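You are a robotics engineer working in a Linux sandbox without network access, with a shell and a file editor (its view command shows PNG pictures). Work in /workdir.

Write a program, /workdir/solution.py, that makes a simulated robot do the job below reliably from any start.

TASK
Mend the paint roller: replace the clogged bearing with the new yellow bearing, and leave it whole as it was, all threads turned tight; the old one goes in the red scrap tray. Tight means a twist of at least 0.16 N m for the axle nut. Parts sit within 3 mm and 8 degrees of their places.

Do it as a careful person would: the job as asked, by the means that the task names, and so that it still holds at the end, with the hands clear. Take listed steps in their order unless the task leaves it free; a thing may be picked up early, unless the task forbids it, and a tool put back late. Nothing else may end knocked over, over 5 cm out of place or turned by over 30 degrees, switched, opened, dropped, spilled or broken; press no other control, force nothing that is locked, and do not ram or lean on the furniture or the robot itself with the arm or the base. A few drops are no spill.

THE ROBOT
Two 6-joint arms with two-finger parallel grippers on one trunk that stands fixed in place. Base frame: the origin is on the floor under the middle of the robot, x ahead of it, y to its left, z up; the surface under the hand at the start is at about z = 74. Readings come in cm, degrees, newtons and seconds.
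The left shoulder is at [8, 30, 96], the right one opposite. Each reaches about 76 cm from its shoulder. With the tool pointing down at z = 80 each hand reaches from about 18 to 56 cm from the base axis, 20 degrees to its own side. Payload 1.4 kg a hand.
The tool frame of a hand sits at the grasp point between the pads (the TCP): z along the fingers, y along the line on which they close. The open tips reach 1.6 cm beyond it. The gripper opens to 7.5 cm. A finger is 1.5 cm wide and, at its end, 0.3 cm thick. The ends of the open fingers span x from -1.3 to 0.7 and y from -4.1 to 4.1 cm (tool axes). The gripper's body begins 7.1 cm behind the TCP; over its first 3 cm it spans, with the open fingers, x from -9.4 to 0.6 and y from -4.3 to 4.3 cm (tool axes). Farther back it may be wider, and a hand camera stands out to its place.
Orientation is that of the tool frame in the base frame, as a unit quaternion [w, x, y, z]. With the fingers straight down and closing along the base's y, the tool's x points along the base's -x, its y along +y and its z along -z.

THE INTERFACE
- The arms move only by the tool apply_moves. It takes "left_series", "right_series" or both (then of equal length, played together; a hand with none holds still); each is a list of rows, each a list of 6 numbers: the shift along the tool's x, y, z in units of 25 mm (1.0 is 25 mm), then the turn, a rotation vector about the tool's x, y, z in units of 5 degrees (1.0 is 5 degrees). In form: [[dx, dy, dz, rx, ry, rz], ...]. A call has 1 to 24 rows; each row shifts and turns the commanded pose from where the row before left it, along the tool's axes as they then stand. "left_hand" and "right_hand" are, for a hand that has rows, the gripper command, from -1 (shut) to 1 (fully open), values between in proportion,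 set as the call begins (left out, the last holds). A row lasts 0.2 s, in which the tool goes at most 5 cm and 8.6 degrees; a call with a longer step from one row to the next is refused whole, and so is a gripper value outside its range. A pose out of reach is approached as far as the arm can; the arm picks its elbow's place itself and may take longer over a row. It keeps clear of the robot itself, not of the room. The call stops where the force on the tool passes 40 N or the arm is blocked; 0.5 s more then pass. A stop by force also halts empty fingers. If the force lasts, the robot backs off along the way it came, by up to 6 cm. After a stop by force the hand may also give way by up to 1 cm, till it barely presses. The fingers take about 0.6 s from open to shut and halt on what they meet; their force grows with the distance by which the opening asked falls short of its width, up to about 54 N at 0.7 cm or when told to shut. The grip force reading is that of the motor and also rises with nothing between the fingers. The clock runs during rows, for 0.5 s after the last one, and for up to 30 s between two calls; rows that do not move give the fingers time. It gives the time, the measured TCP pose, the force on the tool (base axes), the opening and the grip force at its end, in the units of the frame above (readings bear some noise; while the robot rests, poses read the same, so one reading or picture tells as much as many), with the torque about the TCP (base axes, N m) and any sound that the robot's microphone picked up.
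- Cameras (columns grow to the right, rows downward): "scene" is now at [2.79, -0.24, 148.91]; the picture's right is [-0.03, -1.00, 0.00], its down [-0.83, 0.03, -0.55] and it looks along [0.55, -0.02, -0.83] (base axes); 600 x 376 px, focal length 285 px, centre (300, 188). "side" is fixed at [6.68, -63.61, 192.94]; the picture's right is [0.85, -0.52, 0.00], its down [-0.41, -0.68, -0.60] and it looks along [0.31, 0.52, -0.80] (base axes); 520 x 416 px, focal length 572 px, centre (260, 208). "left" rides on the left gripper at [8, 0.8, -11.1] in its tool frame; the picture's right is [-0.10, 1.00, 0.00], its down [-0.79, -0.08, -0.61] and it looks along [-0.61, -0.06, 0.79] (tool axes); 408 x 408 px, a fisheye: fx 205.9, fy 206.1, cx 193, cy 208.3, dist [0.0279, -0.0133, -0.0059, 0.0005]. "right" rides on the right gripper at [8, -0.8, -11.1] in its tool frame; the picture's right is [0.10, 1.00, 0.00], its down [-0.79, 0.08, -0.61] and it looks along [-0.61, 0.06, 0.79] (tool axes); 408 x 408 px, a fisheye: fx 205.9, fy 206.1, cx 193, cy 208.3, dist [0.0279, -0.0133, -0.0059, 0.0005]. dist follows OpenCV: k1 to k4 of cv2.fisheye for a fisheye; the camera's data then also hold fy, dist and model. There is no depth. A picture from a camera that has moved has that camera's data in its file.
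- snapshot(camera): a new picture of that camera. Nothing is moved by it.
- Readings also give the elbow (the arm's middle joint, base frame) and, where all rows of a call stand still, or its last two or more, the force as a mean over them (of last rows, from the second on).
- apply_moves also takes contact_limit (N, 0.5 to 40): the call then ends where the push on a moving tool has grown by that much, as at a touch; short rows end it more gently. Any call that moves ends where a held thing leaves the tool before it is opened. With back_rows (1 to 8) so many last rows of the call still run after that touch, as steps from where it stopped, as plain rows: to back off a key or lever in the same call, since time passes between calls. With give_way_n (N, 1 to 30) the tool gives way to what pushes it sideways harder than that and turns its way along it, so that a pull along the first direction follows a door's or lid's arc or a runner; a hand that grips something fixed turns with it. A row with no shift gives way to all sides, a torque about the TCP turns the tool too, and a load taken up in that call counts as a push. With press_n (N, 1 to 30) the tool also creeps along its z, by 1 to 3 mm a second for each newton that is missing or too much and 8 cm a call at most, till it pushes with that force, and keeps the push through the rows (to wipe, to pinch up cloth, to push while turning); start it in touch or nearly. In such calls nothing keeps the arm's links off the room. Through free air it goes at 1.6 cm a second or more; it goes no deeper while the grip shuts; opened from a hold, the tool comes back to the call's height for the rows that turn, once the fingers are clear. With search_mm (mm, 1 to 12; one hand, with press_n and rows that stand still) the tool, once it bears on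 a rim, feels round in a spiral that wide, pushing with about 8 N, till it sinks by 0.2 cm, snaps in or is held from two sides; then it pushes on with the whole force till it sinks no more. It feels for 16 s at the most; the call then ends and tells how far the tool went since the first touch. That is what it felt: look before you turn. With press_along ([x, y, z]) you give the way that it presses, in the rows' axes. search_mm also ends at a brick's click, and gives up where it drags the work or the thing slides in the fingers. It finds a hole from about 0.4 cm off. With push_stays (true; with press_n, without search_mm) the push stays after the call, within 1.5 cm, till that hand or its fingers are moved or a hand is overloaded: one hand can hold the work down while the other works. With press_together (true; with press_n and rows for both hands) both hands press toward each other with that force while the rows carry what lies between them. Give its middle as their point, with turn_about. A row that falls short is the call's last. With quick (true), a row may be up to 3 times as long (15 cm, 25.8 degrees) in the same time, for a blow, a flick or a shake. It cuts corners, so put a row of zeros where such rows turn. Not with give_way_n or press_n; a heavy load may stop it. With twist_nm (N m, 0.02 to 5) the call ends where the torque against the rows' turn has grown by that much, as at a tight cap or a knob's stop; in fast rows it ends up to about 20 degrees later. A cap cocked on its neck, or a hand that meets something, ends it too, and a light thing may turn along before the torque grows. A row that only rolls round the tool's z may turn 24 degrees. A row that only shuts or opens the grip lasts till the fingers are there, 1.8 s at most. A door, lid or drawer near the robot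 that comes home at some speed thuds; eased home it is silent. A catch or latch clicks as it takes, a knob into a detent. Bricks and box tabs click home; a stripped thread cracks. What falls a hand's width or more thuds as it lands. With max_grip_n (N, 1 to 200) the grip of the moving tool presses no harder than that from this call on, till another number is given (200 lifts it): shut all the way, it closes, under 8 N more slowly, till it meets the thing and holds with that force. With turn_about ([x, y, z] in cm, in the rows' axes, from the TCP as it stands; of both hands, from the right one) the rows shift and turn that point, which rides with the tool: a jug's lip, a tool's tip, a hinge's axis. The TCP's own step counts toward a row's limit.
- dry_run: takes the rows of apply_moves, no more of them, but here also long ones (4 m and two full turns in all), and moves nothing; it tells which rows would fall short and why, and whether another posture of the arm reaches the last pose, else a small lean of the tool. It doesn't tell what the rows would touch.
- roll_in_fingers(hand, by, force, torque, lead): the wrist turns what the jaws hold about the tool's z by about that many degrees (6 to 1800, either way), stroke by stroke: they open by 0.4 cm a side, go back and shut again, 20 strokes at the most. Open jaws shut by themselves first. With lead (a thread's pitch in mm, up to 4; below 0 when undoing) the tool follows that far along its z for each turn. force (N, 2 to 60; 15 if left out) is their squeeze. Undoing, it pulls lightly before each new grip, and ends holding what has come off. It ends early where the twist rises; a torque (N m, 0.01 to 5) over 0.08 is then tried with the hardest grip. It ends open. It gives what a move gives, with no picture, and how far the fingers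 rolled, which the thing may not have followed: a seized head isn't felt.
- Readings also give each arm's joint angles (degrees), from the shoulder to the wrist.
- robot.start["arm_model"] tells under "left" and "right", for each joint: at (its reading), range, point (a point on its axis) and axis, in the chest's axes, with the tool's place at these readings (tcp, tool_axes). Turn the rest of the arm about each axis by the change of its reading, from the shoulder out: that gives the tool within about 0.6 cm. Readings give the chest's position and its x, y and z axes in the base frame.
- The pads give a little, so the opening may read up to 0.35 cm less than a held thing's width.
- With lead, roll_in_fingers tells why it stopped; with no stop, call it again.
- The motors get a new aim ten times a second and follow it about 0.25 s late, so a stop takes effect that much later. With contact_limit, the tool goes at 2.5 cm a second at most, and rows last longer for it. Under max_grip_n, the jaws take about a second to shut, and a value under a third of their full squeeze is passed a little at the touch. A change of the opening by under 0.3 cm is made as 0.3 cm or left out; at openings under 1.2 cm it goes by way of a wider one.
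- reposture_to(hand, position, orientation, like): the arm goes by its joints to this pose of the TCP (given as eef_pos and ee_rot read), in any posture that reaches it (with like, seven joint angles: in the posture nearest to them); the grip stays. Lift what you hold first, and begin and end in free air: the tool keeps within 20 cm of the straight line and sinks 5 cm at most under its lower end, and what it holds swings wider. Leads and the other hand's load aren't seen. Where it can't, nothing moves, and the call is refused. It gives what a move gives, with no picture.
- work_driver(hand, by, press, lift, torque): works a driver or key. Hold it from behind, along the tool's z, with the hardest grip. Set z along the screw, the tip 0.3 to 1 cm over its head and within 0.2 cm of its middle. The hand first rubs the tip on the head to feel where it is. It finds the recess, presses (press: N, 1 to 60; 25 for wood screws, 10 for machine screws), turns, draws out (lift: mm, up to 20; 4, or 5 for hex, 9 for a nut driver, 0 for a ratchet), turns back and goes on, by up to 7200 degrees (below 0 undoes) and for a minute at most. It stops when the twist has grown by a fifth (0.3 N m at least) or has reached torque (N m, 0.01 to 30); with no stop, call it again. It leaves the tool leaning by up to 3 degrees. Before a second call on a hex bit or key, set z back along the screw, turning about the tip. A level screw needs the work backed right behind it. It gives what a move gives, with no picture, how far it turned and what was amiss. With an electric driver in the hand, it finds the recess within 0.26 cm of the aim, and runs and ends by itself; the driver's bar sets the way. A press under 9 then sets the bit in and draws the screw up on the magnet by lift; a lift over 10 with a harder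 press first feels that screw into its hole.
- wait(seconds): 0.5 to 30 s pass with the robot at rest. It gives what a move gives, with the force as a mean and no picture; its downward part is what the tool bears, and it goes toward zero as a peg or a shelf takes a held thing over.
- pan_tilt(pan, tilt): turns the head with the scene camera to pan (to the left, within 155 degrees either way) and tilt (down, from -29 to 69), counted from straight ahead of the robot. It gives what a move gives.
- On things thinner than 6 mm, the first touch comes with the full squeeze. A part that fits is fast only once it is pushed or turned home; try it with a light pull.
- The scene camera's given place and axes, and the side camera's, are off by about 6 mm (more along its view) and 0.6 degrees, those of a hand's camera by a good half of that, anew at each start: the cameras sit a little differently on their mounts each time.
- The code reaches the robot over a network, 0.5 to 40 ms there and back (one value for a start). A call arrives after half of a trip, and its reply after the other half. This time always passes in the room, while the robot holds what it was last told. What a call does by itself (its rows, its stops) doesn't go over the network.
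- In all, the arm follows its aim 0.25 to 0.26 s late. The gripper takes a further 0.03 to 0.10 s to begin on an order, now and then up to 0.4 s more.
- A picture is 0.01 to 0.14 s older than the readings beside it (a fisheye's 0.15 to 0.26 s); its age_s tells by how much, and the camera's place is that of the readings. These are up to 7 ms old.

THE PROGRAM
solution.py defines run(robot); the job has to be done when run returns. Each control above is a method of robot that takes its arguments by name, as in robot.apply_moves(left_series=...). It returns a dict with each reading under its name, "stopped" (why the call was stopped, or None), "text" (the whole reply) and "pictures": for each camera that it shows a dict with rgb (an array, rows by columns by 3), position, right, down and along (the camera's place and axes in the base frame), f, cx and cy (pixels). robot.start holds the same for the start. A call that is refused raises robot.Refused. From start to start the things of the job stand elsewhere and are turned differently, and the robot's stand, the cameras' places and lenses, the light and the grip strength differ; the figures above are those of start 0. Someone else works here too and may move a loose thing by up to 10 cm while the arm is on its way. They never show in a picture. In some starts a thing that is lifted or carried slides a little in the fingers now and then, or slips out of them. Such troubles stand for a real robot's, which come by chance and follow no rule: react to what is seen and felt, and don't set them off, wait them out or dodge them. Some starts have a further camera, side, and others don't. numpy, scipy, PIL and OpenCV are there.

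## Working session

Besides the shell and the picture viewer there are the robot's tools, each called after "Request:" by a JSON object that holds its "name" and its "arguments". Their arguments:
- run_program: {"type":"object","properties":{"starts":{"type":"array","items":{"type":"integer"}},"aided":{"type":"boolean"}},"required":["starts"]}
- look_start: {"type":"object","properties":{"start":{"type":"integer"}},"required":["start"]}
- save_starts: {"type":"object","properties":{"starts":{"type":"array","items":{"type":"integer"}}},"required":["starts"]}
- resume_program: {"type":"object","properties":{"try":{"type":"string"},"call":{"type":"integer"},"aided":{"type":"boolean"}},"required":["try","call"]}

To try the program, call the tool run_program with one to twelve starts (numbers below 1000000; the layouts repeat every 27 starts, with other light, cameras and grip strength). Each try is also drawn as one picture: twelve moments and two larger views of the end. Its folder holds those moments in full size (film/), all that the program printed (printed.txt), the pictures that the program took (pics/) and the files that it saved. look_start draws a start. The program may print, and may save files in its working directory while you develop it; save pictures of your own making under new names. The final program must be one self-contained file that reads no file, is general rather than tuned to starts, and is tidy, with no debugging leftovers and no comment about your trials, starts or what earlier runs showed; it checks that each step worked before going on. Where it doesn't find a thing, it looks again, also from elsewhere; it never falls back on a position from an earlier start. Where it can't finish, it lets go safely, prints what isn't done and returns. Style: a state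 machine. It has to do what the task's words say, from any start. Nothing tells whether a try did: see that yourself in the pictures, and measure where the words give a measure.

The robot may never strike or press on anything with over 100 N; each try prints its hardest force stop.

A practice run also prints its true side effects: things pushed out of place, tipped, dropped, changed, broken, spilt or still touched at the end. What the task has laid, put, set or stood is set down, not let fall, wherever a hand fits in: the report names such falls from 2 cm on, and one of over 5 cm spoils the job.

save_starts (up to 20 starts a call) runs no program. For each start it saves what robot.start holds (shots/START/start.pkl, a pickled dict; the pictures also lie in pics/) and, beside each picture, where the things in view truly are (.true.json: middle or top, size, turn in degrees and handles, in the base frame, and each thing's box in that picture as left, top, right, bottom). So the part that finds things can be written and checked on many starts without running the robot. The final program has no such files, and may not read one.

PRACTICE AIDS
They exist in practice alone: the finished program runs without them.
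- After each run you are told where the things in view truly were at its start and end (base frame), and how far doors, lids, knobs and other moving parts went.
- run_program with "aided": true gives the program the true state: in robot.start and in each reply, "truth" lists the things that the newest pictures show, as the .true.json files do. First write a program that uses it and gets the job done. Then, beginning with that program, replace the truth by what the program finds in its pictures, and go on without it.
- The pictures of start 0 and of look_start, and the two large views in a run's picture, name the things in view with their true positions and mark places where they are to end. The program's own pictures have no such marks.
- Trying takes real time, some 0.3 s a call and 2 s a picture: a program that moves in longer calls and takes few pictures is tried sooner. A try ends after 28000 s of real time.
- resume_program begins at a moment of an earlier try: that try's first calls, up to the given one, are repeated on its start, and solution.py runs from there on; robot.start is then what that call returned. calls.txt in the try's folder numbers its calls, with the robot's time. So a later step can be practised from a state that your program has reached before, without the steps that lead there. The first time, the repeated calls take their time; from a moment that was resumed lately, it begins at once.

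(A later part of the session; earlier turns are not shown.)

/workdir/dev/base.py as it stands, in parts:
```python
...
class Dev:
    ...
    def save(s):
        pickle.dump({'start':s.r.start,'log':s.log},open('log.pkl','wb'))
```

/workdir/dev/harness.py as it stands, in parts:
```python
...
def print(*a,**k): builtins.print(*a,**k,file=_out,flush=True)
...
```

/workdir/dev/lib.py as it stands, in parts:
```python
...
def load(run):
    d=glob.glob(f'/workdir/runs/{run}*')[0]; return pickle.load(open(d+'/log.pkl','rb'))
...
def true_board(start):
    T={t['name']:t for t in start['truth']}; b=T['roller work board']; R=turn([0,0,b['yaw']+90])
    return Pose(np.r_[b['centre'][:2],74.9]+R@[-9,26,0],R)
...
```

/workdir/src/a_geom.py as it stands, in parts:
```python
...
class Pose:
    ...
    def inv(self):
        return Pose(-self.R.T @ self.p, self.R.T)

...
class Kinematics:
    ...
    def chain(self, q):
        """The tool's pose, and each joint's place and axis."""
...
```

```bash
cd /workdir && cat src/b_board.py src/c_parts.py
```

```text
# ---------------------------------------------------------------- the board and the fingers in a picture
# Work frame: the origin is on the board's top under the axle, x points along the handle, z up.

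BOARD = (-8.0, 26.0, -57.0, 5.0)
PLATE = (-3.48, 19.05, -3.98, 3.98)
BOARD_EDGE_Z = (-0.37, 0.0)        # the height of the outline where a side faces the camera, and where not
PLATE_EDGE_Z = (0.54, 0.8)

# A finger's outline in the tool frame, y counted outward from its pad.
FINGER_BACK = np.array([[-0.77, 0, 0.95], [-1.67, 0, -0.1], [-2.32, 0, -1.15], [-3.07, 0, -2.35]])
FINGER_FRONT = np.array([[0.86, 0.165, 0.75], [0.86, 0.45, -1.05], [0.86, 0.786, -2.15],
                         [0.86, 1.476, -3.75], [0.86, 2.016, -5.05]])


def slab_edges(bounds, heights, spacing, eye):
    """Points on the outline of a flat box, and their outward normals."""
    x0, x1, y0, y1 = bounds
    corners = np.array([(x0, y0), (x1, y0), (x1, y1), (x0, y1), (x0, y0)])
    points, normals = [], []
    for a, b in zip(corners[:-1], corners[1:]):
        outward = unit([b[1] - a[1], a[0] - b[0], 0])
        z = heights[0] if (eye[:2] - a) @ outward[:2] > 0 else heights[1]
        points.append(line_points((*a, z), (*b, z), int(np.linalg.norm(b - a) / spacing))[1:-1])
        normals.append(np.tile(outward, (len(points[-1]), 1)))
    return np.vstack(points), np.vstack(normals)


def woodiness(view):
    warmth = (view.rgb[..., 0] - view.rgb[..., 2]) / (view.rgb.sum(2) + 30)
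    return blur(np.clip((warmth - 0.03) / 0.12, 0, 1), 1.2)


def fit_camera(view, camera, plate, spread, solids):
    """Fits a camera's pose and the base plate's place (x, y, heading) to the edges of the board and the plate."""
    board_points, board_normals = slab_edges(BOARD, BOARD_EDGE_Z, 0.7, camera.p)
    plate_points, plate_normals = slab_edges(PLATE, PLATE_EDGE_Z, 0.4, camera.p)
    outward = np.vstack([board_normals, -plate_normals])

    def points_at(step):
        x, y, heading = plate + step[6:]
        return np.vstack([board_points, upright(x, y, 0, heading)(plate_points)])

    def outline(step):
        points, pose = points_at(step), camera.nudged(step[:6])
        seen = view.sees(points, solids, pose)
        normals = view.normals(points, np.cross(outward, UP), outward, pose)[seen]
        return lambda s: view.project(points_at(s)[seen], camera.nudged(s[:6])), normals

    rough = np.trace(spread[3:6, 3:6]) > 0.8 or np.trace(spread[:3, :3]) > 0.2
    warmth = blur(view.rgb[..., 0] - view.rgb[..., 2], 0.7)
    return fit_outline(view, outline, spread, woodiness(view) if rough else None, warmth, 12, 3.0,
                       ((6, 2.5), (4, 1.5), (3, 0.8), (2, 0.4), (2, 0.3)))


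def fit_mount(view, given, width):
    """The camera's true pose in the tool frame, from the outline of the open fingers, and the share that agrees."""
    points, tangents, outward = [], [], []
    for side in (-1, 1):
        for edge, out in ((FINGER_BACK, -side), (FINGER_FRONT, side)):
            corners = (edge + [0, width / 2, 0]) * [1, side, 1]
            for a, b in zip(corners[:-1], corners[1:]):
                points.append(line_points(a, b, 6))
                tangents.append(np.tile(unit(b - a), (6, 1)))
                outward.append(np.tile([0.0, out, 0.0], (6, 1)))
    points, tangents, outward = np.vstack(points), np.vstack(tangents), np.vstack(outward)

    def outline(step):
        return lambda s: view.project(points, given.nudged(s)), view.normals(points, tangents, outward, given.nudged(step))

    darkness = -blur(np.minimum(view.rgb.mean(2), 110), 0.7)
    step, _, agreement = fit_outline(view, outline, np.eye(6), None, darkness, 12, 1 / 6,
                                     ((14, 4), (8, 2), (4, 1), (3, 0.5), (3, 0.5)))
    return given.nudged(step), agreement


def hand_mask(view, mount, width):
    """The pixels of a hand camera that lie in the lens's circle and are not covered by the gripper."""
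    h, w = view.rgb.shape[:2]
    covered = np.zeros((h, w), np.uint8)
    for side in (-1, 1):
        finger = np.vstack([[[0.2, 0, 1.6], [0.8, 0.2, 1.6]], FINGER_FRONT, [[0.86, 2.5, -7.0], [0.86, 0, -7.0], [-6, 0, -6.0]],
                            FINGER_BACK[::-1]])
        outline = view.project((finger + [0, width / 2, 0]) * [1, side, 1], mount)
        cv2.fillConvexPoly(covered, cv2.convexHull(np.round(outline).astype(np.int32)), 1)
    rail = view.project(line_points((0.8, -7, -6.6), (0.8, 7, -6.6), 15), mount)
    body = np.vstack([rail, [[rail[-1, 0] - 40, h], [rail[0, 0] + 40, h]]])
    cv2.fillPoly(covered, [np.round(body).astype(np.int32)], 1)
    rows, columns = np.mgrid[:h, :w]
    in_circle = np.hypot(columns - view.centre[0], rows - view.centre[1]) < 1.04 * view.focal[0]
    in_circle &= (np.minimum(rows, h - 1 - rows) > 3) & (np.minimum(columns, w - 1 - columns) > 3)
    return in_circle & (cv2.dilate(covered, np.ones((5, 5), np.uint8)) == 0)


# ---------------------------------------------------------------- the roller's parts

AXLE_TOP = 15.25
TIP = np.array([0.35, 0.0, 1.6])       # the fingertips in the tool frame


def soft(x):
    return np.clip(0.5 + x, 0, 1)


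def tints(view):
    """Each pixel's greenness, blueness and brightness: logarithms, counted from those of the board's wood."""
    if view.tints is None:
        r, g, b = np.moveaxis(np.log(blur(view.rgb, 0.7) + 10), 2, 0)
        tint = np.stack([g - r, b - (r + g) / 2, (r + g + b) / 3], -1)
        x, y = np.meshgrid(np.arange(-7, 25), np.arange(-44, -5))
        spots = np.c_[x.ravel(), y.ravel(), np.zeros(x.size)]
        wood = view.look_up(tint, view.project(spots[view.sees(spots, [])]))
        view.tints = tint - (np.median(wood, axis=0) if len(wood) > 20 else (-0.24, -0.5, 4.75))
    return np.moveaxis(view.tints, 2, 0)


def golden(green, blue, light):
    return np.maximum(soft((-0.22 - blue) / 0.25), soft((light - 0.35) / 0.2) * soft((0.15 - blue) / 0.1)) * soft((green + 0.25) / 0.15)


def orange(green, blue, light):
    return soft((-0.22 - green) / 0.2)


def black(green, blue, light):
    return soft((blue - 0.22) / 0.2) * soft((-0.4 - light) / 0.5)


def cream(green, blue, light):
    return soft((blue - 0.15) / 0.15) * soft((light + 0.1) / 0.4) * soft((0.5 - blue) / 0.15)


def grey(green, blue, light):
    return soft((blue - 0.15) / 0.15) * soft((light + 0.3) / 0.4)


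class Part:
    """A stack of cylinders (radius, from, to) about a bore; its pose is that of the middle of its underside.

    seat: its height on the axle; pinch: the fingertips' height on it; lean: the hand's lean as it takes it.
    """

    def __init__(self, name, pieces, bore, colour, seat, pinch, width, lean, force):
        self.name, self.pieces, self.bore, self.colour = name, pieces, bore, colour
        self.seat, self.pinch, self.width, self.lean, self.force = seat, pinch, width, lean, force
        self.radius, self.height = max(p[0] for p in pieces), max(p[2] for p in pieces)
        self.pose = None

    def solids(self, pose=None):
        return [Cylinder(pose or self.pose, *piece) for piece in self.pieces]

    def grip(self, lean=None):
        """Its pose in the tool frame when it is taken as planned."""
        axes = tool_axes(0, self.lean if lean is None else lean)
        return Pose(self.pinch * UP - axes @ TIP, axes).inv

    def edges(self, eye):
        """Its silhouette and the rim of its bore in its own frame: points, tangents and outward directions."""
        edges = []
        for radius, low, high in self.pieces:
            ring = circle(int(20 + 14 * radius))
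            for z, up in ((low, -UP), (high, UP)):
                edges.append(np.hstack([radius * ring + z * UP, np.cross(UP, ring), ring + up]))
            if np.hypot(*eye[:2]) > radius:
                for side in (-1, 1):
                    angle = np.arctan2(eye[1], eye[0]) + side * np.arccos(radius / np.hypot(*eye[:2]))
                    out = np.array([np.cos(angle), np.sin(angle), 0])
                    line = line_points(radius * out + low * UP, radius * out + high * UP, int((high - low) / 0.3) + 1)
                    edges.append(np.hstack([line, np.tile(np.r_[UP, out], (len(line), 1))]))
        edges = np.vstack(edges)
        for solid in self.solids(Pose()):
            edges = edges[~solid.hides(edges[:, :3], eye, 9.0)]
        if not -0.5 < eye[2] < self.height + 0.5:
            ring = circle(int(10 + 14 * self.bore))
            rim = self.bore * ring + (self.height if eye[2] > 0 else 0) * UP
            edges = np.vstack([edges, np.hstack([rim, np.cross(UP, ring), -ring])])
        return edges[:, :3], edges[:, 3:6], edges[:, 6:]

    def fit(self, view, guess, spread, solids=()):
        """Its pose in a picture, near a guess with that spread (x, y, z, tilts; own axes), and how well it agrees."""
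        def pose_at(step):
            return guess @ Pose(step[:3], turn([step[3], step[4], 0]))

        def outline(step):
            pose = pose_at(step)
            points, tangents, outward = self.edges(pose.inv(view.pose.p))
            seen = view.sees(pose(points), solids)
            normals = view.normals(points, tangents, outward, pose.inv @ view.pose)[seen]
            return lambda s: view.project(pose_at(s)(points[seen])) + s[5] * normals, normals

        likeness = self.colour(*tints(view))
        colours = blur(view.rgb, 0.6)
        step, _, agreement = fit_outline(view, outline, np.diag(np.r_[spread, 0.25] ** 2), likeness, colours, 7, 3.0,
                                         ((3, 1.2), (2, 0.6), (2, 0.4), (2, 0.4)))
        pixels_at, normals = outline(step)
        colour = view.look_up(likeness, pixels_at(step) - 2.5 * normals).mean() if len(normals) else 0.0
        return pose_at(step), agreement, colour


def circle(count):
    angles = np.arange(count) * 2 * np.pi / count
    return np.c_[np.cos(angles), np.sin(angles), np.zeros(count)]


def roller_parts():
    bearing = ((2.35, 0, 0.5), (1.25, 0.5, 1.7))
    return (Part("clogged bearing", bearing, 0.45, grey, 3.0, 0.7, 2.5, -10, 20),
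            Part("new bearing", bearing, 0.45, golden, 3.0, 0.7, 2.5, -10, 20),
            Part("core", ((1.77, 0, 10.0),), 1.45, orange, 3.5, 6.3, 3.5, 30, 20),
            Part("sleeve", ((2.72, 0.45, 9.45), (2.35, 0, 9.9)), 1.9, cream, 3.5, 6.3, 5.5, 30, 20),
            Part("end bearing", ((1.25, 0, 0.55), (2.35, 0.55, 1.1)), 0.47, black, 12.9, 0.55, 4.7, 13, 20),
            Part("nut", ((0.75, 0, 0.5), (1.33, 0.5, 1.5)), 0.4, golden, 14.0, 0.5, 2.65, 13, 20))


def frame_solids(plate):
    """The roller's frame: axle, wire, handle and base plate."""
    along = plate @ Pose((0, 0, 9.3), turn([0, 90, 0]))
    return [Cylinder(plate, 0.38, 0, AXLE_TOP), Cylinder(plate @ Pose((5.5, 0, 0)), 0.6, 0, 9.8), Cylinder(along, 1.8, 7, 20)]
```

```bash
cd /workdir && cat src/d_arm.py
```

```text
# ---------------------------------------------------------------- an arm

class Trouble(Exception):
    """A step did not work; the state machine decides how to go on."""


class Link:
    """The robot, with its newest readings."""

    def __init__(self, robot):
        self.robot, self.reply = robot, robot.start

    def call(self, name, **arguments):
        try:
            reply = getattr(self.robot, name)(**arguments)
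        except self.robot.Refused as refusal:
            raise Trouble(f"{name} was refused: {refusal}")
        if "left_eef_pos" in reply:
            self.reply = reply
        return reply

    def view(self, camera):
        return View(self.call("snapshot", camera=camera)["pictures"][camera])


class Arm:
    """Moves a hand to true poses in the work frame.

    A Kalman filter, fed by the hand camera's views of the board, learns how the readings differ from the truth.
    Its state: joint offsets, the joints' momentary play, the board's pose, the camera's mount, a momentary shift,
    and the place of the roller's base plate, which can creep on the board.
    """
    OFFSETS, PLAY, BOARD, MOUNT, SHIFT, PLATE = (slice(*s) for s in ((0, 6), (6, 12), (12, 18), (18, 24), (24, 27), (27, 30)))
    SPREAD = np.array([1.0, 1.2, 1.5, 2.5, 3.0, 2.0] + [0.2, 0.12, 0.15, 0.25, 0.25, 0.3]
                      + [0.8, 0.8, 0.5, 0.2, 0.2, 0.8] + [0.04] * 3 + [0.25] * 3 + [0.05] * 3 + [0.03, 0.03, 0.1])
    PASSING = np.r_[6:12, 24:27]
    FRICTION = np.array([0.35, 1.1, 1.0, 0.7, 0.65, 0.5])      # degrees by which a joint may trail its command

    def __init__(self, link, side):
        self.link, self.side = link, side
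        self.kinematics = Kinematics(link.robot.start, side)
        self.command = self.aim = self.read_joints()
        self.given_mounts = [self.read_pose().inv @ View(link.robot.start["pictures"][side]).pose]
        self.mount = self.given_mounts[0]
        self.board = Pose()
        self.state, self.covariance = np.zeros(30), np.diag(self.SPREAD ** 2)
        self.seen_from = self.command

    # -- readings

    def reading(self, name):
        return self.link.reply[f"{self.side}_{name}"]

    def read_pose(self):
        w, x, y, z = self.reading("ee_rot")
        return Pose(self.reading("eef_pos"), Rotation.from_quat([x, y, z, w]).as_matrix())

    def read_joints(self):
        """The joint angles, sharpened by the tool's place, which is read more finely."""
        q = np.array(self.reading("joint angles"))[REAL_JOINTS]
        pose, points, axes = self.kinematics.chain(q)
        J = np.vstack([np.radians(np.cross(axes, pose.p - points)).T * 8, axes.T])
        error = pose.step_to(self.read_pose()) * [8, 8, 8, 1, 1, 1]
        return q + np.linalg.solve(J.T @ J + np.eye(6), J.T @ error)

    @property
    def width(self):
        return self.reading("width")

    # -- from readings to the truth and back

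    def camera_at(self, q, state):
        flange = self.kinematics.pose(q + state[self.OFFSETS] + state[self.PLAY])
        tool = (self.board.nudged(state[self.BOARD]).inv @ flange).shifted(state[self.SHIFT])
        return tool @ self.mount.nudged(state[self.MOUNT])

    def tool_at(self, q):
        return self.camera_at(q, self.state) @ self.true_mount.inv

    @property
    def true_mount(self):
        return self.mount.nudged(self.state[self.MOUNT])

    @property
    def pose(self):
        return self.tool_at(self.read_joints())

    @property
    def plate(self):
        x, y, heading = self.state[self.PLATE]
        return upright(x, y, 0, heading)

    def joints_for(self, pose, seed=None):
        """The joint readings at which the tool truly has that pose, and the margin there (negative: out of reach)."""
        error = self.state[self.OFFSETS] + self.state[self.PLAY]
        goal = self.board.nudged(self.state[self.BOARD]) @ pose.shifted(-self.state[self.SHIFT])
        q, reached = self.kinematics.solve(goal, (self.aim if seed is None else seed) + error)
        return q - error, self.kinematics.margin(q - error) if reached else -90.0

    # -- looking

    def calibrate_mount(self):
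        mount, share = fit_mount(self.link.view(self.side), self.given_mounts[0], self.width)
        if share > 0.6:
            self.mount = mount
        return share > 0.6

    def look(self, solids):
        """Takes a picture, corrects the filter by it, and returns it with the camera's pose in the work frame."""
        self.link.call("wait", seconds=0.5)
        view = self.link.view(self.side)
        self.given_mounts.append(self.read_pose().inv @ view.pose)
        first = self.given_mounts[0]
        given = first.nudged(np.median([first.step_to(m) for m in self.given_mounts[:25]], axis=0))
        q = self.kinematics.solve(view.pose @ given.inv, self.read_joints())[0]
        self.age(q)
        guess, plate = self.camera_at(q, self.state), self.state[self.PLATE]

        def seen(state):
            return np.r_[guess.step_to(self.camera_at(q, state)), state[self.PLATE] - plate]

        H = derivative(lambda d: seen(self.state + d), 30)
        spread = H @ self.covariance @ H.T
        view.free = hand_mask(view, self.true_mount, self.width)
        step, information, view.agreement = fit_camera(view, guess, plate, spread, solids)
        if view.agreement > 0.5:
            gain = self.covariance @ H.T @ np.linalg.inv(spread)
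            after = np.linalg.inv(np.linalg.inv(spread) + information)
            self.covariance = self.covariance - gain @ (spread - after) @ gain.T
            for _ in range(2):
                self.state = self.state + gain @ (step - seen(self.state))
        view.pose = self.camera_at(q, self.state)
        view.tool = view.pose @ self.true_mount.inv
        return view

    def age(self, q):
        """Forgets the play the more, the farther the arm has gone since the last picture."""
        keep, noise = np.ones(30), np.zeros(30)
        keep[self.PASSING] = 0.9 * np.exp(-np.abs(q - self.seen_from).max() / 20)
        noise[self.PLATE] = 0.3
        self.seen_from = q
        self.state = self.state * keep
        self.covariance = self.covariance * np.outer(keep, keep) + np.diag((1 - keep ** 2 + noise ** 2) * self.SPREAD ** 2)

    # -- moving

    def on_grid(self, q):
        """The robot keeps its aim to 0.1 mm, so rows that are whole multiples of that do not drift."""
        pose = self.kinematics.pose(q)
        return Pose(pose.p.round(2), pose.R)

    def play(self, commands, rest=0, **options):
        """Sends joint-space commands as rows, then `rest` rows that stand still."""
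        commands = list(commands)
        commands += [commands[-1] if commands else self.command] * rest
        for first in range(0, len(commands), 24):
            batch, rows = commands[first:first + 24], []
            before = self.on_grid(self.command)
            for q in batch:
                after = self.on_grid(q)
                step = before.inv @ after
                rows.append([*(step.p / 2.5).tolist(), *(turn_of(step.R) / 5).tolist()])
                before = after
            reply = self.link.call("apply_moves", **{f"{self.side}_series": rows}, **options)
            self.command = batch[-1]
            if reply["stopped"]:
                self.command = self.aim = self.read_joints()
                raise Trouble(f"the {self.side} arm was stopped: {reply['stopped']}")

    def glide(self, q, speed=2.5, rest=1, lag=None):
        """Goes to the joint readings q, in rows of `speed` cm at the most."""
        goal = q if lag is None else q + lag
        way = self.kinematics.pose(self.command).step_to(self.kinematics.pose(goal))
        count = int(max(np.linalg.norm(way[:3]) / speed, np.abs(goal - self.command).max() / (2 * speed),
                        np.linalg.norm(way[3:]) / (2.4 * speed))) + 1
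        start, self.aim = self.command, q
        self.play([start + (goal - start) * k / count for k in range(1, count + 1)], rest)

    def move(self, *poses, speed=2.5, rest=1):
        """Goes through true poses along straight lines, leading each joint by part of its friction."""
        here, q, commands = self.tool_at(self.aim), self.aim, []
        lead = np.clip(self.command - self.read_joints(), -self.FRICTION, self.FRICTION)
        for pose in poses:
            way = here.step_to(pose)
            count = int(max(np.linalg.norm(way[:3]) / speed, np.linalg.norm(way[3:]) / min(6.0, 3 * speed))) + 1
            for k in range(1, count + 1):
                before = q
                q, margin = self.joints_for(here.nudged(way * k / count), q)
                if margin < 0:
                    raise Trouble(f"a pose is out of the {self.side} arm's reach")
                lead = np.clip(lead + 2 * (q - before), -0.6 * self.FRICTION, 0.6 * self.FRICTION)
                commands.append(q + lead)
            here = pose
        self.aim = q
        self.play(commands, rest)

    def settle(self, pose, within=0.05, height=0.1, tries=10):
        """Works the friction lag off until the readings put the tool at the pose; returns what is left."""
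        self.aim = self.joints_for(pose)[0]
        gain = np.full(6, 0.8)
        for _ in range(tries):
            error = self.pose.step_to(pose)
            if np.hypot(*error[:2]) < within and abs(error[2]) < height and np.linalg.norm(error[3:]) < 0.4 + 4 * within:
                break
            q = self.read_joints()
            wanted = self.aim - q
            step = np.clip(gain * wanted, -0.3 * self.FRICTION - abs(wanted), 0.3 * self.FRICTION + abs(wanted))
            self.play([q + np.clip(self.command + step - q, -2.5 * self.FRICTION, 2.5 * self.FRICTION)])
            left = (self.aim - self.read_joints()) * np.sign(wanted)
            gain = np.where((left > 0.7 * abs(wanted)) & (left > 0.08), np.minimum(1.6 * gain, 2.5), 0.7)
        return self.pose.step_to(pose)

    def set_opening(self, width, **options):
        self.play([], 3, **{f"{self.side}_hand": float(np.clip(width / 3.75 - 1, -1, 1))}, **options)
```

```bash
cd /workdir && cat dev/harness.py dev/e8.py dev/build.sh dev/lib.py
```

```text
# ---- dev harness
import pickle, time, traceback
np.set_printoptions(precision=2, suppress=True, linewidth=220)
LOG=[]
_call=Link.call
def _logged(self,name,**k):
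    r=_call(self,name,**k); LOG.append(('call',name,k,r)); return r
Link.call=_logged
_look=Arm.look
def _look2(self,*a,**k):
    v=_look(self,*a,**k); LOG.append(('look',self.side,dict(pose=(v.pose.p,v.pose.R),tool=(v.tool.p,v.tool.R),agree=v.agreement,width=self.width,state=self.state.copy(),n=ncalls()),None)); return v
Arm.look=_look2
def ncalls(): return sum(1 for x in LOG if x[0]=='call')
def true_board(start):
    T={t['name']:t for t in start['truth']}; b=T['roller work board']; R=turn([0,0,b['yaw']+90])
    return Pose(np.r_[b['centre'][:2],74.9]+R@[-9,26,0],R)
def truth(link,board,*names):
    for x in LOG[::-1]:
        if x[0]=='call' and x[1]=='snapshot': break
    for t in x[3].get('truth',[]):
        if any(n in t['name'] for n in names) and 'centre' in t: print('      TRUE',t['name'],board.inv(t['centre']),t['size'],'yaw',t['yaw'],'tilt',t['tilt'],np.array(t['foot_top_z'])-74.9)
def show(a,tag=''):
    p=a.pose; print(f'[{ncalls()}]',tag,'p',p.p,'zaxis',p.R[:,2].round(3).tolist(),'lag',a.command-a.read_joints(),'F',a.reading('wrist_force'),'T',a.reading('ft_torque'),'w',a.width,a.reading('finger_force'))
def devsave(robot): pickle.dump({'start':robot.start,'log':LOG},open('log.pkl','wb'))
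def begin(robot,side='left'):
    link=Link(robot); B=true_board(robot.start)
    a=Arm(link,side); a.board=B
    p=a.pose; a.move(p.shifted([-3,0,7]))
    print('mount',a.calibrate_mount(),a.given_mounts[0].step_to(a.mount))
    d=B.R.T@(B.p-a.kinematics.points[0]); hd=np.degrees(np.arctan2(d[1],d[0]))
    for pos,h,l in (((-3,0,22),0,15),((-2,0,21),50,12),((-2,0,21),-50,12),((-2,0,20),0,8)):
        P=Pose(pos,turn([0,0,hd])@turn([0,-l,0])@tool_axes(h))
        a.move(P); b=a.pose; v=a.look()
    print('state',v.agreement,a.state[:6])
    return link,B,a,hd
def servo(a,P,n=2,rods=(ROLLER,HANDLE),**k):
    for i in range(n):
        n0=ncalls(); e=a.settle(P,**k); n1=ncalls(); v=a.look(rods); print('   servo',n1-n0,e,'seen',v.tool.step_to(P),round(v.agreement,2))
    return v
def brief(r,side='left'): print('   ',[l for l in r['text'].split('\n') if not l.startswith(('right' if side=='left' else 'left','chest','head')) and 'elbow' not in l])
import builtins
_out=open('out.txt','w')
def print(*a,**k): builtins.print(*a,**k,file=_out,flush=True)
def pexc(): print(traceback.format_exc())
def at(x,y,z,h,l=0): return Pose((x,y,z),tool_axes(h,l))
def tr(link,B,name):
    for x in LOG[::-1]:
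        if x[0]=='call' and x[1]=='snapshot':
            for t in x[3].get('truth',[]):
                if name in t['name'] and 'centre' in t: return B.inv(t['centre'])
def undo_nut(link,B,a,hd):
        P=at(0,0,18,hd); a.move(P); servo(a,P,1)
        a.set_opening(3.6)
        z=16.15
        for k in range(26):
            P=at(0,0,z,hd-75); a.move(P); a.settle(P,within=.1,tries=3) if k else servo(a,P,2)
            a.set_opening(0,max_grip_n=20); a.play([],1)
            z+=.0625; P=at(0,0,z,hd+75); a.move(P,speed=2); p0=a.pose.p
            if k>11:
                a.move(P.shifted([0,0,.7]),speed=.4); rise=a.pose.p-p0
                v=a.look(); print(k,'rise',rise,v.tool.p,'F',a.reading('wrist_force'),a.width); truth(link,B,'nut')
                if rise[2]>.35: break
                a.move(P)
            a.set_opening(3.6)
        return P
def pick(link,B,a,P,opening,force,names):
    a.set_opening(opening); a.move(P.shifted([0,0,2])); a.look(); a.move(P,speed=1); servo(a,P,1,within=.08); truth(link,B,*names)
    a.set_opening(0,max_grip_n=force); a.play([],2); show(a,'gripped'); a.look(); truth(link,B,*names)
def lift(link,B,a,P,dzs,names):
    for dz in dzs:
        a.move(P.shifted([0,0,dz]),speed=.6); a.look(); show(a,'lift'); truth(link,B,*names)
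def put(link,B,a,P,opening,names,top=27):
    a.move(Pose((*P.p[:2],a.pose.p[2]),P.R),P.shifted([0,0,1])); a.look(); truth(link,B,*names)
    a.move(P.shifted([0,0,-.3]),speed=.3); show(a,'down'); a.look(); truth(link,B,*names)
    a.set_opening(opening); a.move(P.shifted([0,0,4]),speed=1); a.look(); truth(link,B,*names)
def run(robot):
    try:
        link,B,a,hd=begin(robot)
        P=undo_nut(link,B,a,hd)
        a.move(P.shifted([0,0,3]),speed=.5); a.move(at(0,0,20,hd,5))
        put(link,B,a,at(-4,-9,2.15,hd-10),4.5,['nut'])
        a.move(at(-4,-9,19,hd),at(0,0,18,hd)); a.look(); o=tr(link,B,'black'); x,y=o[:2]
        P=at(x,y,15.15,hd); pick(link,B,a,P,5.8,15,['black']); lift(link,B,a,P,(.8,2,3.5),['black','sleeve','core'])
        put(link,B,a,at(-4,-15,2.25,hd-10),6,['black'])
        a.move(at(-4,-15,19,hd),at(0,0,19,hd)); a.look(); a.move(at(2,0,18,hd,20)); a.look();a.move(at(5,0,18,hd,-0)); a.look()
        P=at(x,y,12,hd,20); a.set_opening(7); a.move(at(x,y,17,hd,20)); pick(link,B,a,P,7,15,['sleeve']); lift(link,B,a,P,(2,6,9,13),['sleeve','core','clog'])
        put(link,B,a,at(12,-24,8.5,hd-10,20),7,['sleeve'])
        a.move(at(12,-24,19,hd,20),at(0,0,19,hd,20)); a.look(); truth(link,B,'core','clog')
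        a.move(at(2,0,18,hd,20)); a.look();a.move(at(5,0,18,hd,-0)); a.look()
        P=at(x,y,11.5,hd,20); a.set_opening(5); a.move(at(x,y,17,hd,20)); pick(link,B,a,P,5,15,['core']); lift(link,B,a,P,(2,6,9,12),['sleeve','core','clog'])
        put(link,B,a,at(12,-16,6.8,hd-10,20),5,['core'])
        a.move(at(12,-16,19,hd,20),at(0,0,19,hd,10)); a.look(); truth(link,B,'core','clog')
        a.move(at(5,0,18,hd,-0)); a.look(); a.move(at(-4,0,14,hd,20)); a.look(); a.move(at(-4,0,8,hd,20)); a.look()
    except Exception: pexc()
    finally: devsave(robot)
#!/bin/bash
cd /workdir; cat src/*.py dev/harness.py "$@" > solution.py; python3 -m py_compile solution.py
import sys,pickle,glob,json
for f in sorted(glob.glob('/workdir/src/*.py')): exec(open(f).read())
from PIL import Image, ImageDraw
np.set_printoptions(precision=2, suppress=True, linewidth=220)
def load(run):
    d=glob.glob(f'/workdir/runs/{run}*')[0]; return pickle.load(open(d+'/log.pkl','rb'))
def looks(L):
    out=[]; pic=None
    for x in L['log']:
        if x[0]=='call' and x[1]=='snapshot': pic=x
        if x[0]=='look':
            v=View(pic[3]['pictures'][x[1]]); v.read=v.pose; m=x[2]; v.pose=Pose(*m['pose']); v.tool=Pose(*m['tool']); v.n=m['n']; v.width=m['width']; v.agreement=m['agree']; v.side=x[1]
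            v.truth=pic[3].get('truth',[]); v.mount=v.tool.inv@v.pose; v.free=hand_mask(v,v.mount,v.width); v.meta=m; out.append(v)
    return out
def true_board(start):
    T={t['name']:t for t in start['truth']}; b=T['roller work board']; R=turn([0,0,b['yaw']+90])
    return Pose(np.r_[b['centre'][:2],74.9]+R@[-9,26,0],R)
def rect(v,origin,ex,ey,half=3.2,res=.02,grid=.5):
    t=np.arange(-half,half+1e-6,res); P=np.array(origin,float)+t[None,:,None]*np.array(ex)+t[::-1,None,None]*np.array(ey)
    px=v.project(P).astype(np.float32); im=cv2.remap(v.rgb,px[...,0],px[...,1],cv2.INTER_CUBIC).clip(0,255).astype(np.uint8)
    n=len(t)
    if grid:
        for g in np.arange(-int(half/grid),int(half/grid)+1)*grid:
            k=int(round((g+half)/res)); w=3 if abs(g-round(g))>.01 else 6
            im[n//2-w:n//2+w,k]=(0,255,0); im[k,n//2-w:n//2+w]=(0,255,0)
    return im
def plan(v,c,**k): return rect(v,c,(1,0,0),(0,1,0),**k)
def elev(v,c,**k):
    d=np.array(c)-v.pose.p; d[2]=0; d=unit(d); return rect(v,c,np.cross(d,UP),UP,**k)
def tile(ims,cols,path='/tmp/m.png',labels=None):
    h=max(i.shape[0] for i in ims); w=max(i.shape[1] for i in ims); W=np.zeros((h*((len(ims)+cols-1)//cols),w*min(cols,len(ims)),3),np.uint8)
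    for k,i in enumerate(ims):
        i=np.ascontiguousarray(i).clip(0,255).astype(np.uint8)
        if labels: cv2.putText(i,str(labels[k]),(3,12),0,.4,(0,255,0))
        W[(k//cols)*h:(k//cols)*h+i.shape[0],(k%cols)*w:(k%cols)*w+i.shape[1]]=i
    Image.fromarray(W).save(path)
```

```bash
cd /workdir; python3 - <<'E'
import json,glob
t=json.load(open(sorted(glob.glob('shots/10/pics/*scene*.true.json'))[0]))
for x in t: print(x)
E
ls shots/10 shots/10/pics; cat runs/012_start10/printed.txt | tail -30; ls runs/012_start10
```

```text
time_s
things
shots/10:
pics
start.pkl

shots/10/pics:
000_left.json
000_left.png
000_left.true.json
000_right.json
000_right.png
000_right.true.json
000_scene.json
000_scene.png
000_scene.true.json
000_side.json
000_side.png
000_side.true.json
calls.txt
film
film.png
log.pkl
out.txt
pics
printed.txt
solution.py
```

View /workdir/start0/pics/000_scene.png

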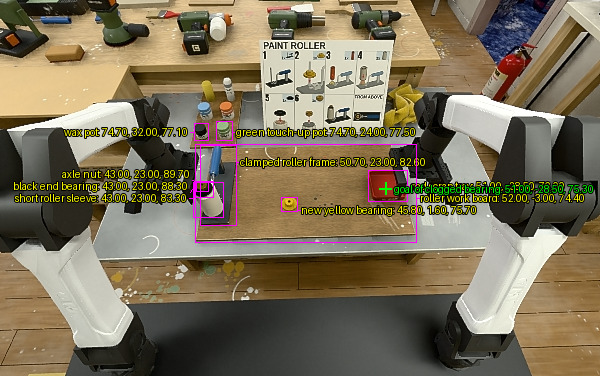

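View /workdir/start0/pics/000_side.png

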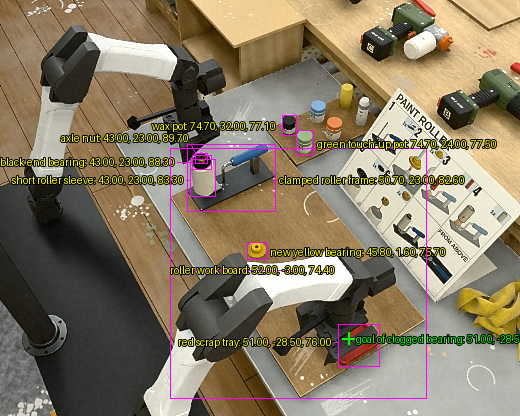

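```bash
cd /workdir && python3 - <<'E'
import json,glob
t=json.load(open(sorted(glob.glob('shots/10/pics/*scene*.true.json'))[0]))
for x in t['things']: print({k:v for k,v in x.items() if k!='box'})
from PIL import Image
im=Image.open('shots/0/pics/000_scene.png').crop((255,35,400,140)).resize((145*6,105*6),Image.LANCZOS); im.save('/tmp/m.png')
E
head -c 1500 runs/012_start10/calls.txt; ls pics tmp | head -30
```

```text
{'name': 'new yellow bearing', 'centre': [43.2, 0.7, 75.7], 'size': [4.7, 4.7, 1.7], 'yaw': 127.0, 'tilt': 0, 'foot_top_z': [74.9, 76.6]}
{'name': 'short roller sleeve', 'centre': [43.0, 23.0, 83.3], 'size': [5.6, 5.3, 9.9], 'yaw': -90.0, 'tilt': 0, 'foot_top_z': [78.4, 88.3]}
{'name': 'black end bearing', 'centre': [43.0, 23.0, 88.3], 'size': [4.7, 4.7, 1.1], 'yaw': -90.0, 'tilt': 0, 'foot_top_z': [87.8, 88.9]}
{'name': 'axle nut', 'centre': [43.0, 23.0, 89.7], 'size': [2.7, 2.7, 1.5], 'yaw': -90.0, 'tilt': 0, 'foot_top_z': [88.9, 90.4]}
{'name': 'clogged bearing', 'centre': [43.0, 23.0, 78.7], 'size': [4.7, 4.7, 1.7], 'yaw': -90.0, 'tilt': 0, 'foot_top_z': [77.9, 79.6]}
{'name': 'roller scrap', 'top': [51.0, -28.5, 75.3], 'size': [9.4, 9.4], 'yaw': -90.0}
{'name': 'red scrap tray', 'centre': [51.0, -28.5, 76.0], 'size': [10.0, 10.0, 2.2], 'yaw': -90.0, 'tilt': 0, 'foot_top_z': [74.9, 77.1]}
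{'name': 'clamped roller frame', 'centre': [50.7, 23.0, 82.6], 'size': [8.0, 22.5, 15.3], 'yaw': -90.0, 'tilt': 0, 'foot_top_z': [74.9, 90.2]}
{'name': 'roller work board', 'centre': [52.0, -3.0, 74.4], 'size': [62.0, 34.0, 0.9], 'yaw': -90.0, 'tilt': 0, 'foot_top_z': [74.0, 74.9]}
{'name': 'wax pot', 'centre': [74.7, 32.0, 77.1], 'size': [3.9, 3.9, 4.5], 'yaw': -90.0, 'tilt': 0, 'foot_top_z': [74.9, 79.4]}
{'name': 'green touch-up pot', 'centre': [74.7, 24.0, 77.5], 'size': [4.3, 4.3, 5.2], 'yaw': -90.0, 'tilt': 0, 'foot_top_z': [74.9, 80.1]}
1 1.6 s apply_moves
2 1.6 s snapshot
3 3.1 s apply_moves
4 4.1 s wait
5 4.2 s snapshot
6 6.8 s apply_moves
7 7.9 s wait
8 7.9 s snapshot
9 12.1 s apply_moves
10 13.1 s wait
11 13.2 s snapshot
12 15.8 s apply_moves
13 16.8 s wait
14 16.8 s snapshot
15 18.1 s apply_moves
16 18.8 s apply_moves
17 19.5 s apply_moves
18 20.2 s apply_moves
19 21.0 s apply_moves
20 22.0 s wait
21 22.0 s snapshot
22 23.6 s apply_moves
23 26.9 s apply_moves
24 27.6 s apply_moves
25 28.4 s apply_moves
26 29.4 s wait
27 29.4 s snapshot
28 30.3 s apply_moves
29 31.0 s apply_moves
30 31.7 s apply_moves
31 32.5 s apply_moves
32 33.2 s apply_moves
33 33.9 s apply_moves
34 34.9 s wait
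35 34.9 s snapshot
36 36.7 s apply_moves
37 37.4 s apply_moves
38 43.0 s apply_moves
39 44.2 s apply_moves
40 45.5 s apply_moves
41 50.8 s apply_moves
42 51.8 s apply_moves
43 52.6 s apply_moves
44 53.3 s apply_moves
45 54.0 s apply_moves
46 55.9 s apply_moves
47 56.7 s apply_moves
48 62.1 s apply_moves
49 63.0 s apply_moves
50 64.8 s apply_moves
51 70.1 s apply_moves
52 71.0 s apply_moves
53 71.7 s apply_moves
54 72.5 s apply_moves
55 73.2 s apply_moves
56 75.1 s apply_moves
57 75.8 s apply_moves
58 81.2 s apply_moves
59 82.1 s apply_moves
60 83.4 s apply_moves
61 88.8 s apply_moves
62 89.7 s apply_moves
63 90.4 s apply_moves
64 91.1 s apply_moves
65 91.8 s apply_moves
66 93.6 s apply_moves
67 94.3 s apply_moves
68 99.6 s apply_moves
69 100.5 s apply_moves
70 102.5 s apply_moves
71 107.8 s apply_moves
72 108.8 s apply_moves
73pics:

tmp:
cal.pkl
card.png
f.py
k.py
m.png
m2.png
roller.png
summ.py
t.py
t2.py
t3.py
```

View /tmp/m.png

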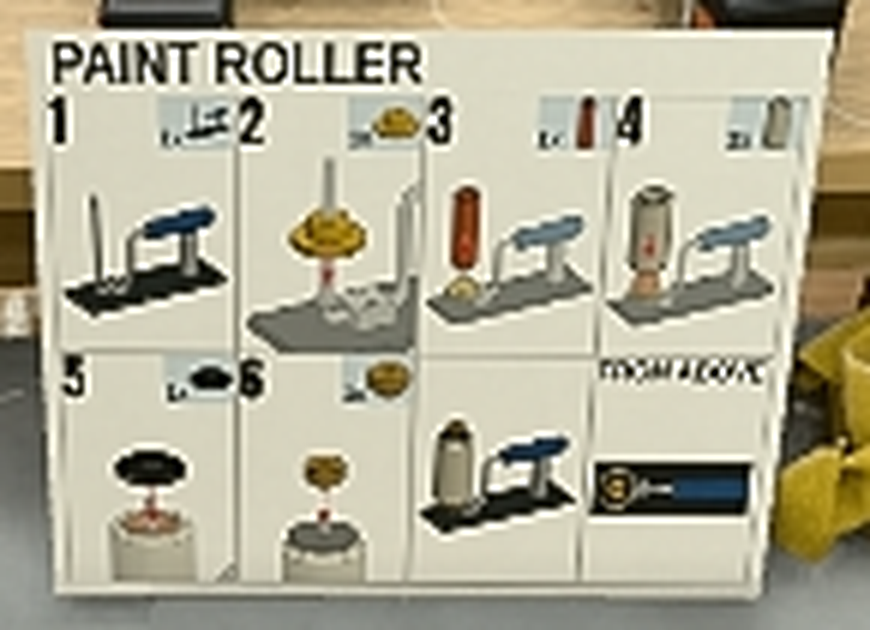

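```bash
cd /workdir && cat > /tmp/t.py <<'E'
exec(open('/workdir/dev/lib.py').read())
S=pickle.load(open('shots/0/start.pkl','rb'))
K=Kinematics(S,'left'); T,P,A=K.chain(K.home)
print(K.limits.T); print(T.inv(P)); print(A@T.R)
for s in range(27):
    S=pickle.load(open(f'shots/{s}/start.pkl','rb'))
    th={}
    for f in glob.glob(f'shots/{s}/pics/*.true.json'):
        for t in json.load(open(f))['things']: th[t['name']]=t
    B=true_board({'truth':list(th.values())})
    sh={k:B.inv(Kinematics(S,k).points[0])[:2] for k in('left','right')}
    nb=B.inv(th['new yellow bearing']['centre'])[:2]; tr=B.inv(th['red scrap tray']['centre'])[:2]
    print(s,'axle',B.p[:2].round(0),'L',sh['left'].round(0),'R',sh['right'].round(0),'new',nb.round(0),'r_new %.0f %.0f'%tuple(np.linalg.norm(nb-sh[k]) for k in sh),'tray',tr.round(0),'r %.0f'%np.linalg.norm(tr-sh['right']),'hands',B.inv(S['left_eef_pos']).round(0),B.inv(S['right_eef_pos']).round(0),list(S['pictures'])[3:],S['head pan, tilt'])
E
python3 /tmp/t.py
```

```text
[[-148.  -88.    2.  -88.    2. -118.]
 [ 173.  118.  175.   88.  178.  118.]]
[[ 33.91  -0.15  -3.82]
 [ 31.85  -0.18  -7.88]
 [ 19.74  -0.33 -31.34]
 [ -4.4   -0.08 -24.03]
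 [ -8.35   0.03 -16.63]
 [ -4.4    0.   -13.1 ]]
[[ 0.01  0.01  1.  ]
 [ 0.01  1.   -0.01]
 [ 0.01  1.   -0.01]
 [ 0.01  1.   -0.01]
 [-1.    0.01 -0.  ]
 [-0.    0.   -1.  ]]
0 axle [43. 23.] L [-37.   7.] R [-37. -53.] new [  3. -21.] r_new 49 51 tray [  8. -52.] r 45 hands [-3.  7. 14.] [ -3. -53.  14.] ['side'] [-1.8, 56.3]
1 axle [48. 23.] L [-42.   7.] R [-42. -53.] new [ -0. -10.] r_new 45 60 tray [  8. -52.] r 50 hands [-8.  7. 14.] [ -8. -53.  14.] ['side'] [16.3, 51.3]
2 axle [48. 18.] L [-42.  12.] R [-42. -48.] new [ -7. -10.] r_new 41 51 tray [  8. -52.] r 50 hands [-8. 12. 14.] [ -8. -48.  14.] ['side'] [9.1, 49.3]
3 axle [48. 18.] L [-42.  12.] R [-42. -48.] new [ -4. -18.] r_new 49 49 tray [  8. -52.] r 50 hands [-8. 12. 14.] [ -8. -48.  14.] ['side'] [-2.8, 54.4]
4 axle [48. 23.] L [-42.   7.] R [-42. -53.] new [  2. -20.] r_new 51 55 tray [  8. -52.] r 50 hands [-8.  7. 14.] [ -8. -53.  14.] ['side'] [-2.7, 48.3]
5 axle [43. 23.] L [-37.   7.] R [-37. -53.] new [ -7. -13.] r_new 36 50 tray [  8. -52.] r 45 hands [-3.  7. 14.] [ -3. -53.  14.] ['side'] [-0.9, 59.3]
6 axle [38. 28.] L [-32.   2.] R [-32. -58.] new [ -4. -18.] r_new 35 49 tray [  8. -52.] r 41 hands [-17.  34.  14.] [  2. -58.  14.] ['side'] [-3.1, 60.7]
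7 axle [48. 23.] L [-42.   7.] R [-42. -53.] new [  4. -10.] r_new 49 63 tray [  8. -52.] r 50 hands [-8.  7. 14.] [ -8. -53.  13.] ['side'] [6.2, 46.8]
8 axle [43. 28.] L [-37.   2.] R [-37. -58.] new [ -0. -12.] r_new 39 59 tray [  8. -52.] r 45 hands [-21.  33.  14.] [ -3. -58.  14.] ['side'] [6.6, 55.2]
9 axle [43. 28.] L [-37.   2.] R [-37. -58.] new [  3. -12.] r_new 42 61 tray [  8. -52.] r 45 hands [-21.  33.  14.] [ -3. -58.  14.] ['side'] [21.2, 64.8]
10 axle [43. 23.] L [-37.   7.] R [-37. -53.] new [  0. -22.] r_new 47 48 tray [  8. -52.] r 45 hands [-3.  7. 14.] [ -3. -53.  14.] ['side'] [-1.8, 45.0]
11 axle [48. 33.] L [-42.  -3.] R [-42. -63.] new [  1. -10.] r_new 44 68 tray [  8. -52.] r 51 hands [-27.  29.  13.] [ -8. -63.  14.] ['side'] [5.2, 52.0]
12 axle [ 43. -11.] L [-55.   2.] R [-13. -40.] new [ -4. -18.] r_new 55 24 tray [  8. -51.] r 24 hands [-31.  26.  14.] [ 11. -16.  14.] ['side'] [-23.5, 61.4]
13 axle [47. -7.] L [-55.  -3.] R [-12. -45.] new [ -5. -19.] r_new 52 27 tray [  8. -51.] r 21 hands [-31.  21.  14.] [ 12. -21.  14.] ['side'] [-40.6, 67.0]
14 axle [48. 23.] L [-42.   7.] R [-42. -53.] new [  2. -12.] r_new 47 60 tray [  8. -52.] r 50 hands [-8.  7. 14.] [ -8. -53.  14.] ['side'] [-16.5, 42.9]
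15 axle [43. 23.] L [-37.   7.] R [-37. -53.] new [ -3. -16.] r_new 41 50 tray [  8. -52.] r 45 hands [-3.  7. 14.] [ -3. -53.  14.] ['side'] [-3.7, 68.8]
16 axle [48. 18.] L [-42.  12.] R [-42. -48.] new [  0. -20.] r_new 53 50 tray [  8. -52.] r 50 hands [-8. 12. 14.] [ -8. -48.  14.] ['side'] [-10.1, 47.1]
17 axle [38. 23.] L [-32.   7.] R [-32. -53.] new [ -4. -15.] r_new 35 47 tray [  8. -52.] r 40 hands [ 2.  7. 14.] [  2. -53.  14.] ['side'] [-21.6, 63.4]
18 axle [48. 28.] L [-42.   2.] R [-42. -58.] new [ -5. -20.] r_new 43 53 tray [  8. -52.] r 50 hands [-24.  33.  14.] [ -8. -58.  14.] ['side'] [4.5, 51.4]
19 axle [48. 28.] L [-42.   2.] R [-42. -58.] new [  1. -17.] r_new 47 59 tray [  8. -52.] r 50 hands [-24.  33.  14.] [ -8. -58.  14.] ['side'] [0.1, 57.5]
20 axle [48. 23.] L [-42.   7.] R [-42. -53.] new [ -6. -12.] r_new 41 54 tray [  8. -52.] r 50 hands [-9.  7. 14.] [ -8. -53.  14.] ['side'] [12.7, 62.7]
21 axle [48. 18.] L [-42.  12.] R [-42. -48.] new [  6. -12.] r_new 54 60 tray [  8. -52.] r 50 hands [-8. 12. 14.] [ -8. -48.  14.] ['side'] [10.9, 63.2]
22 axle [43. 33.] L [-37.  -3.] R [-37. -63.] new [  0. -19.] r_new 40 58 tray [  8. -52.] r 46 hands [-23.  29.  14.] [ -3. -63.  14.] ['side'] [11.8, 53.0]
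23 axle [48. 23.] L [-42.   7.] R [-42. -53.] new [  4. -19.] r_new 53 57 tray [  8. -52.] r 50 hands [-8.  7. 14.] [ -8. -53.  14.] ['side'] [-8.5, 49.8]
24 axle [48. 28.] L [-42.   2.] R [-42. -58.] new [  2. -22.] r_new 50 57 tray [  8. -52.] r 50 hands [-24.  32.  14.] [ -8. -58.  14.] ['side'] [1.6, 58.8]
25 axle [48. 18.] L [-42.  12.] R [-42. -48.] new [ -3. -23.] r_new 52 47 tray [  8. -52.] r 50 hands [-8. 12. 14.] [ -8. -48.  14.] ['side'] [0.6, 52.2]
26 axle [48. 23.] L [-42.   7.] R [-42. -53.] new [  6. -18.] r_new 54 60 tray [  8. -52.] r 50 hands [-9.  7. 14.] [ -8. -53.  14.] ['side'] [-12.5, 55.1]
```

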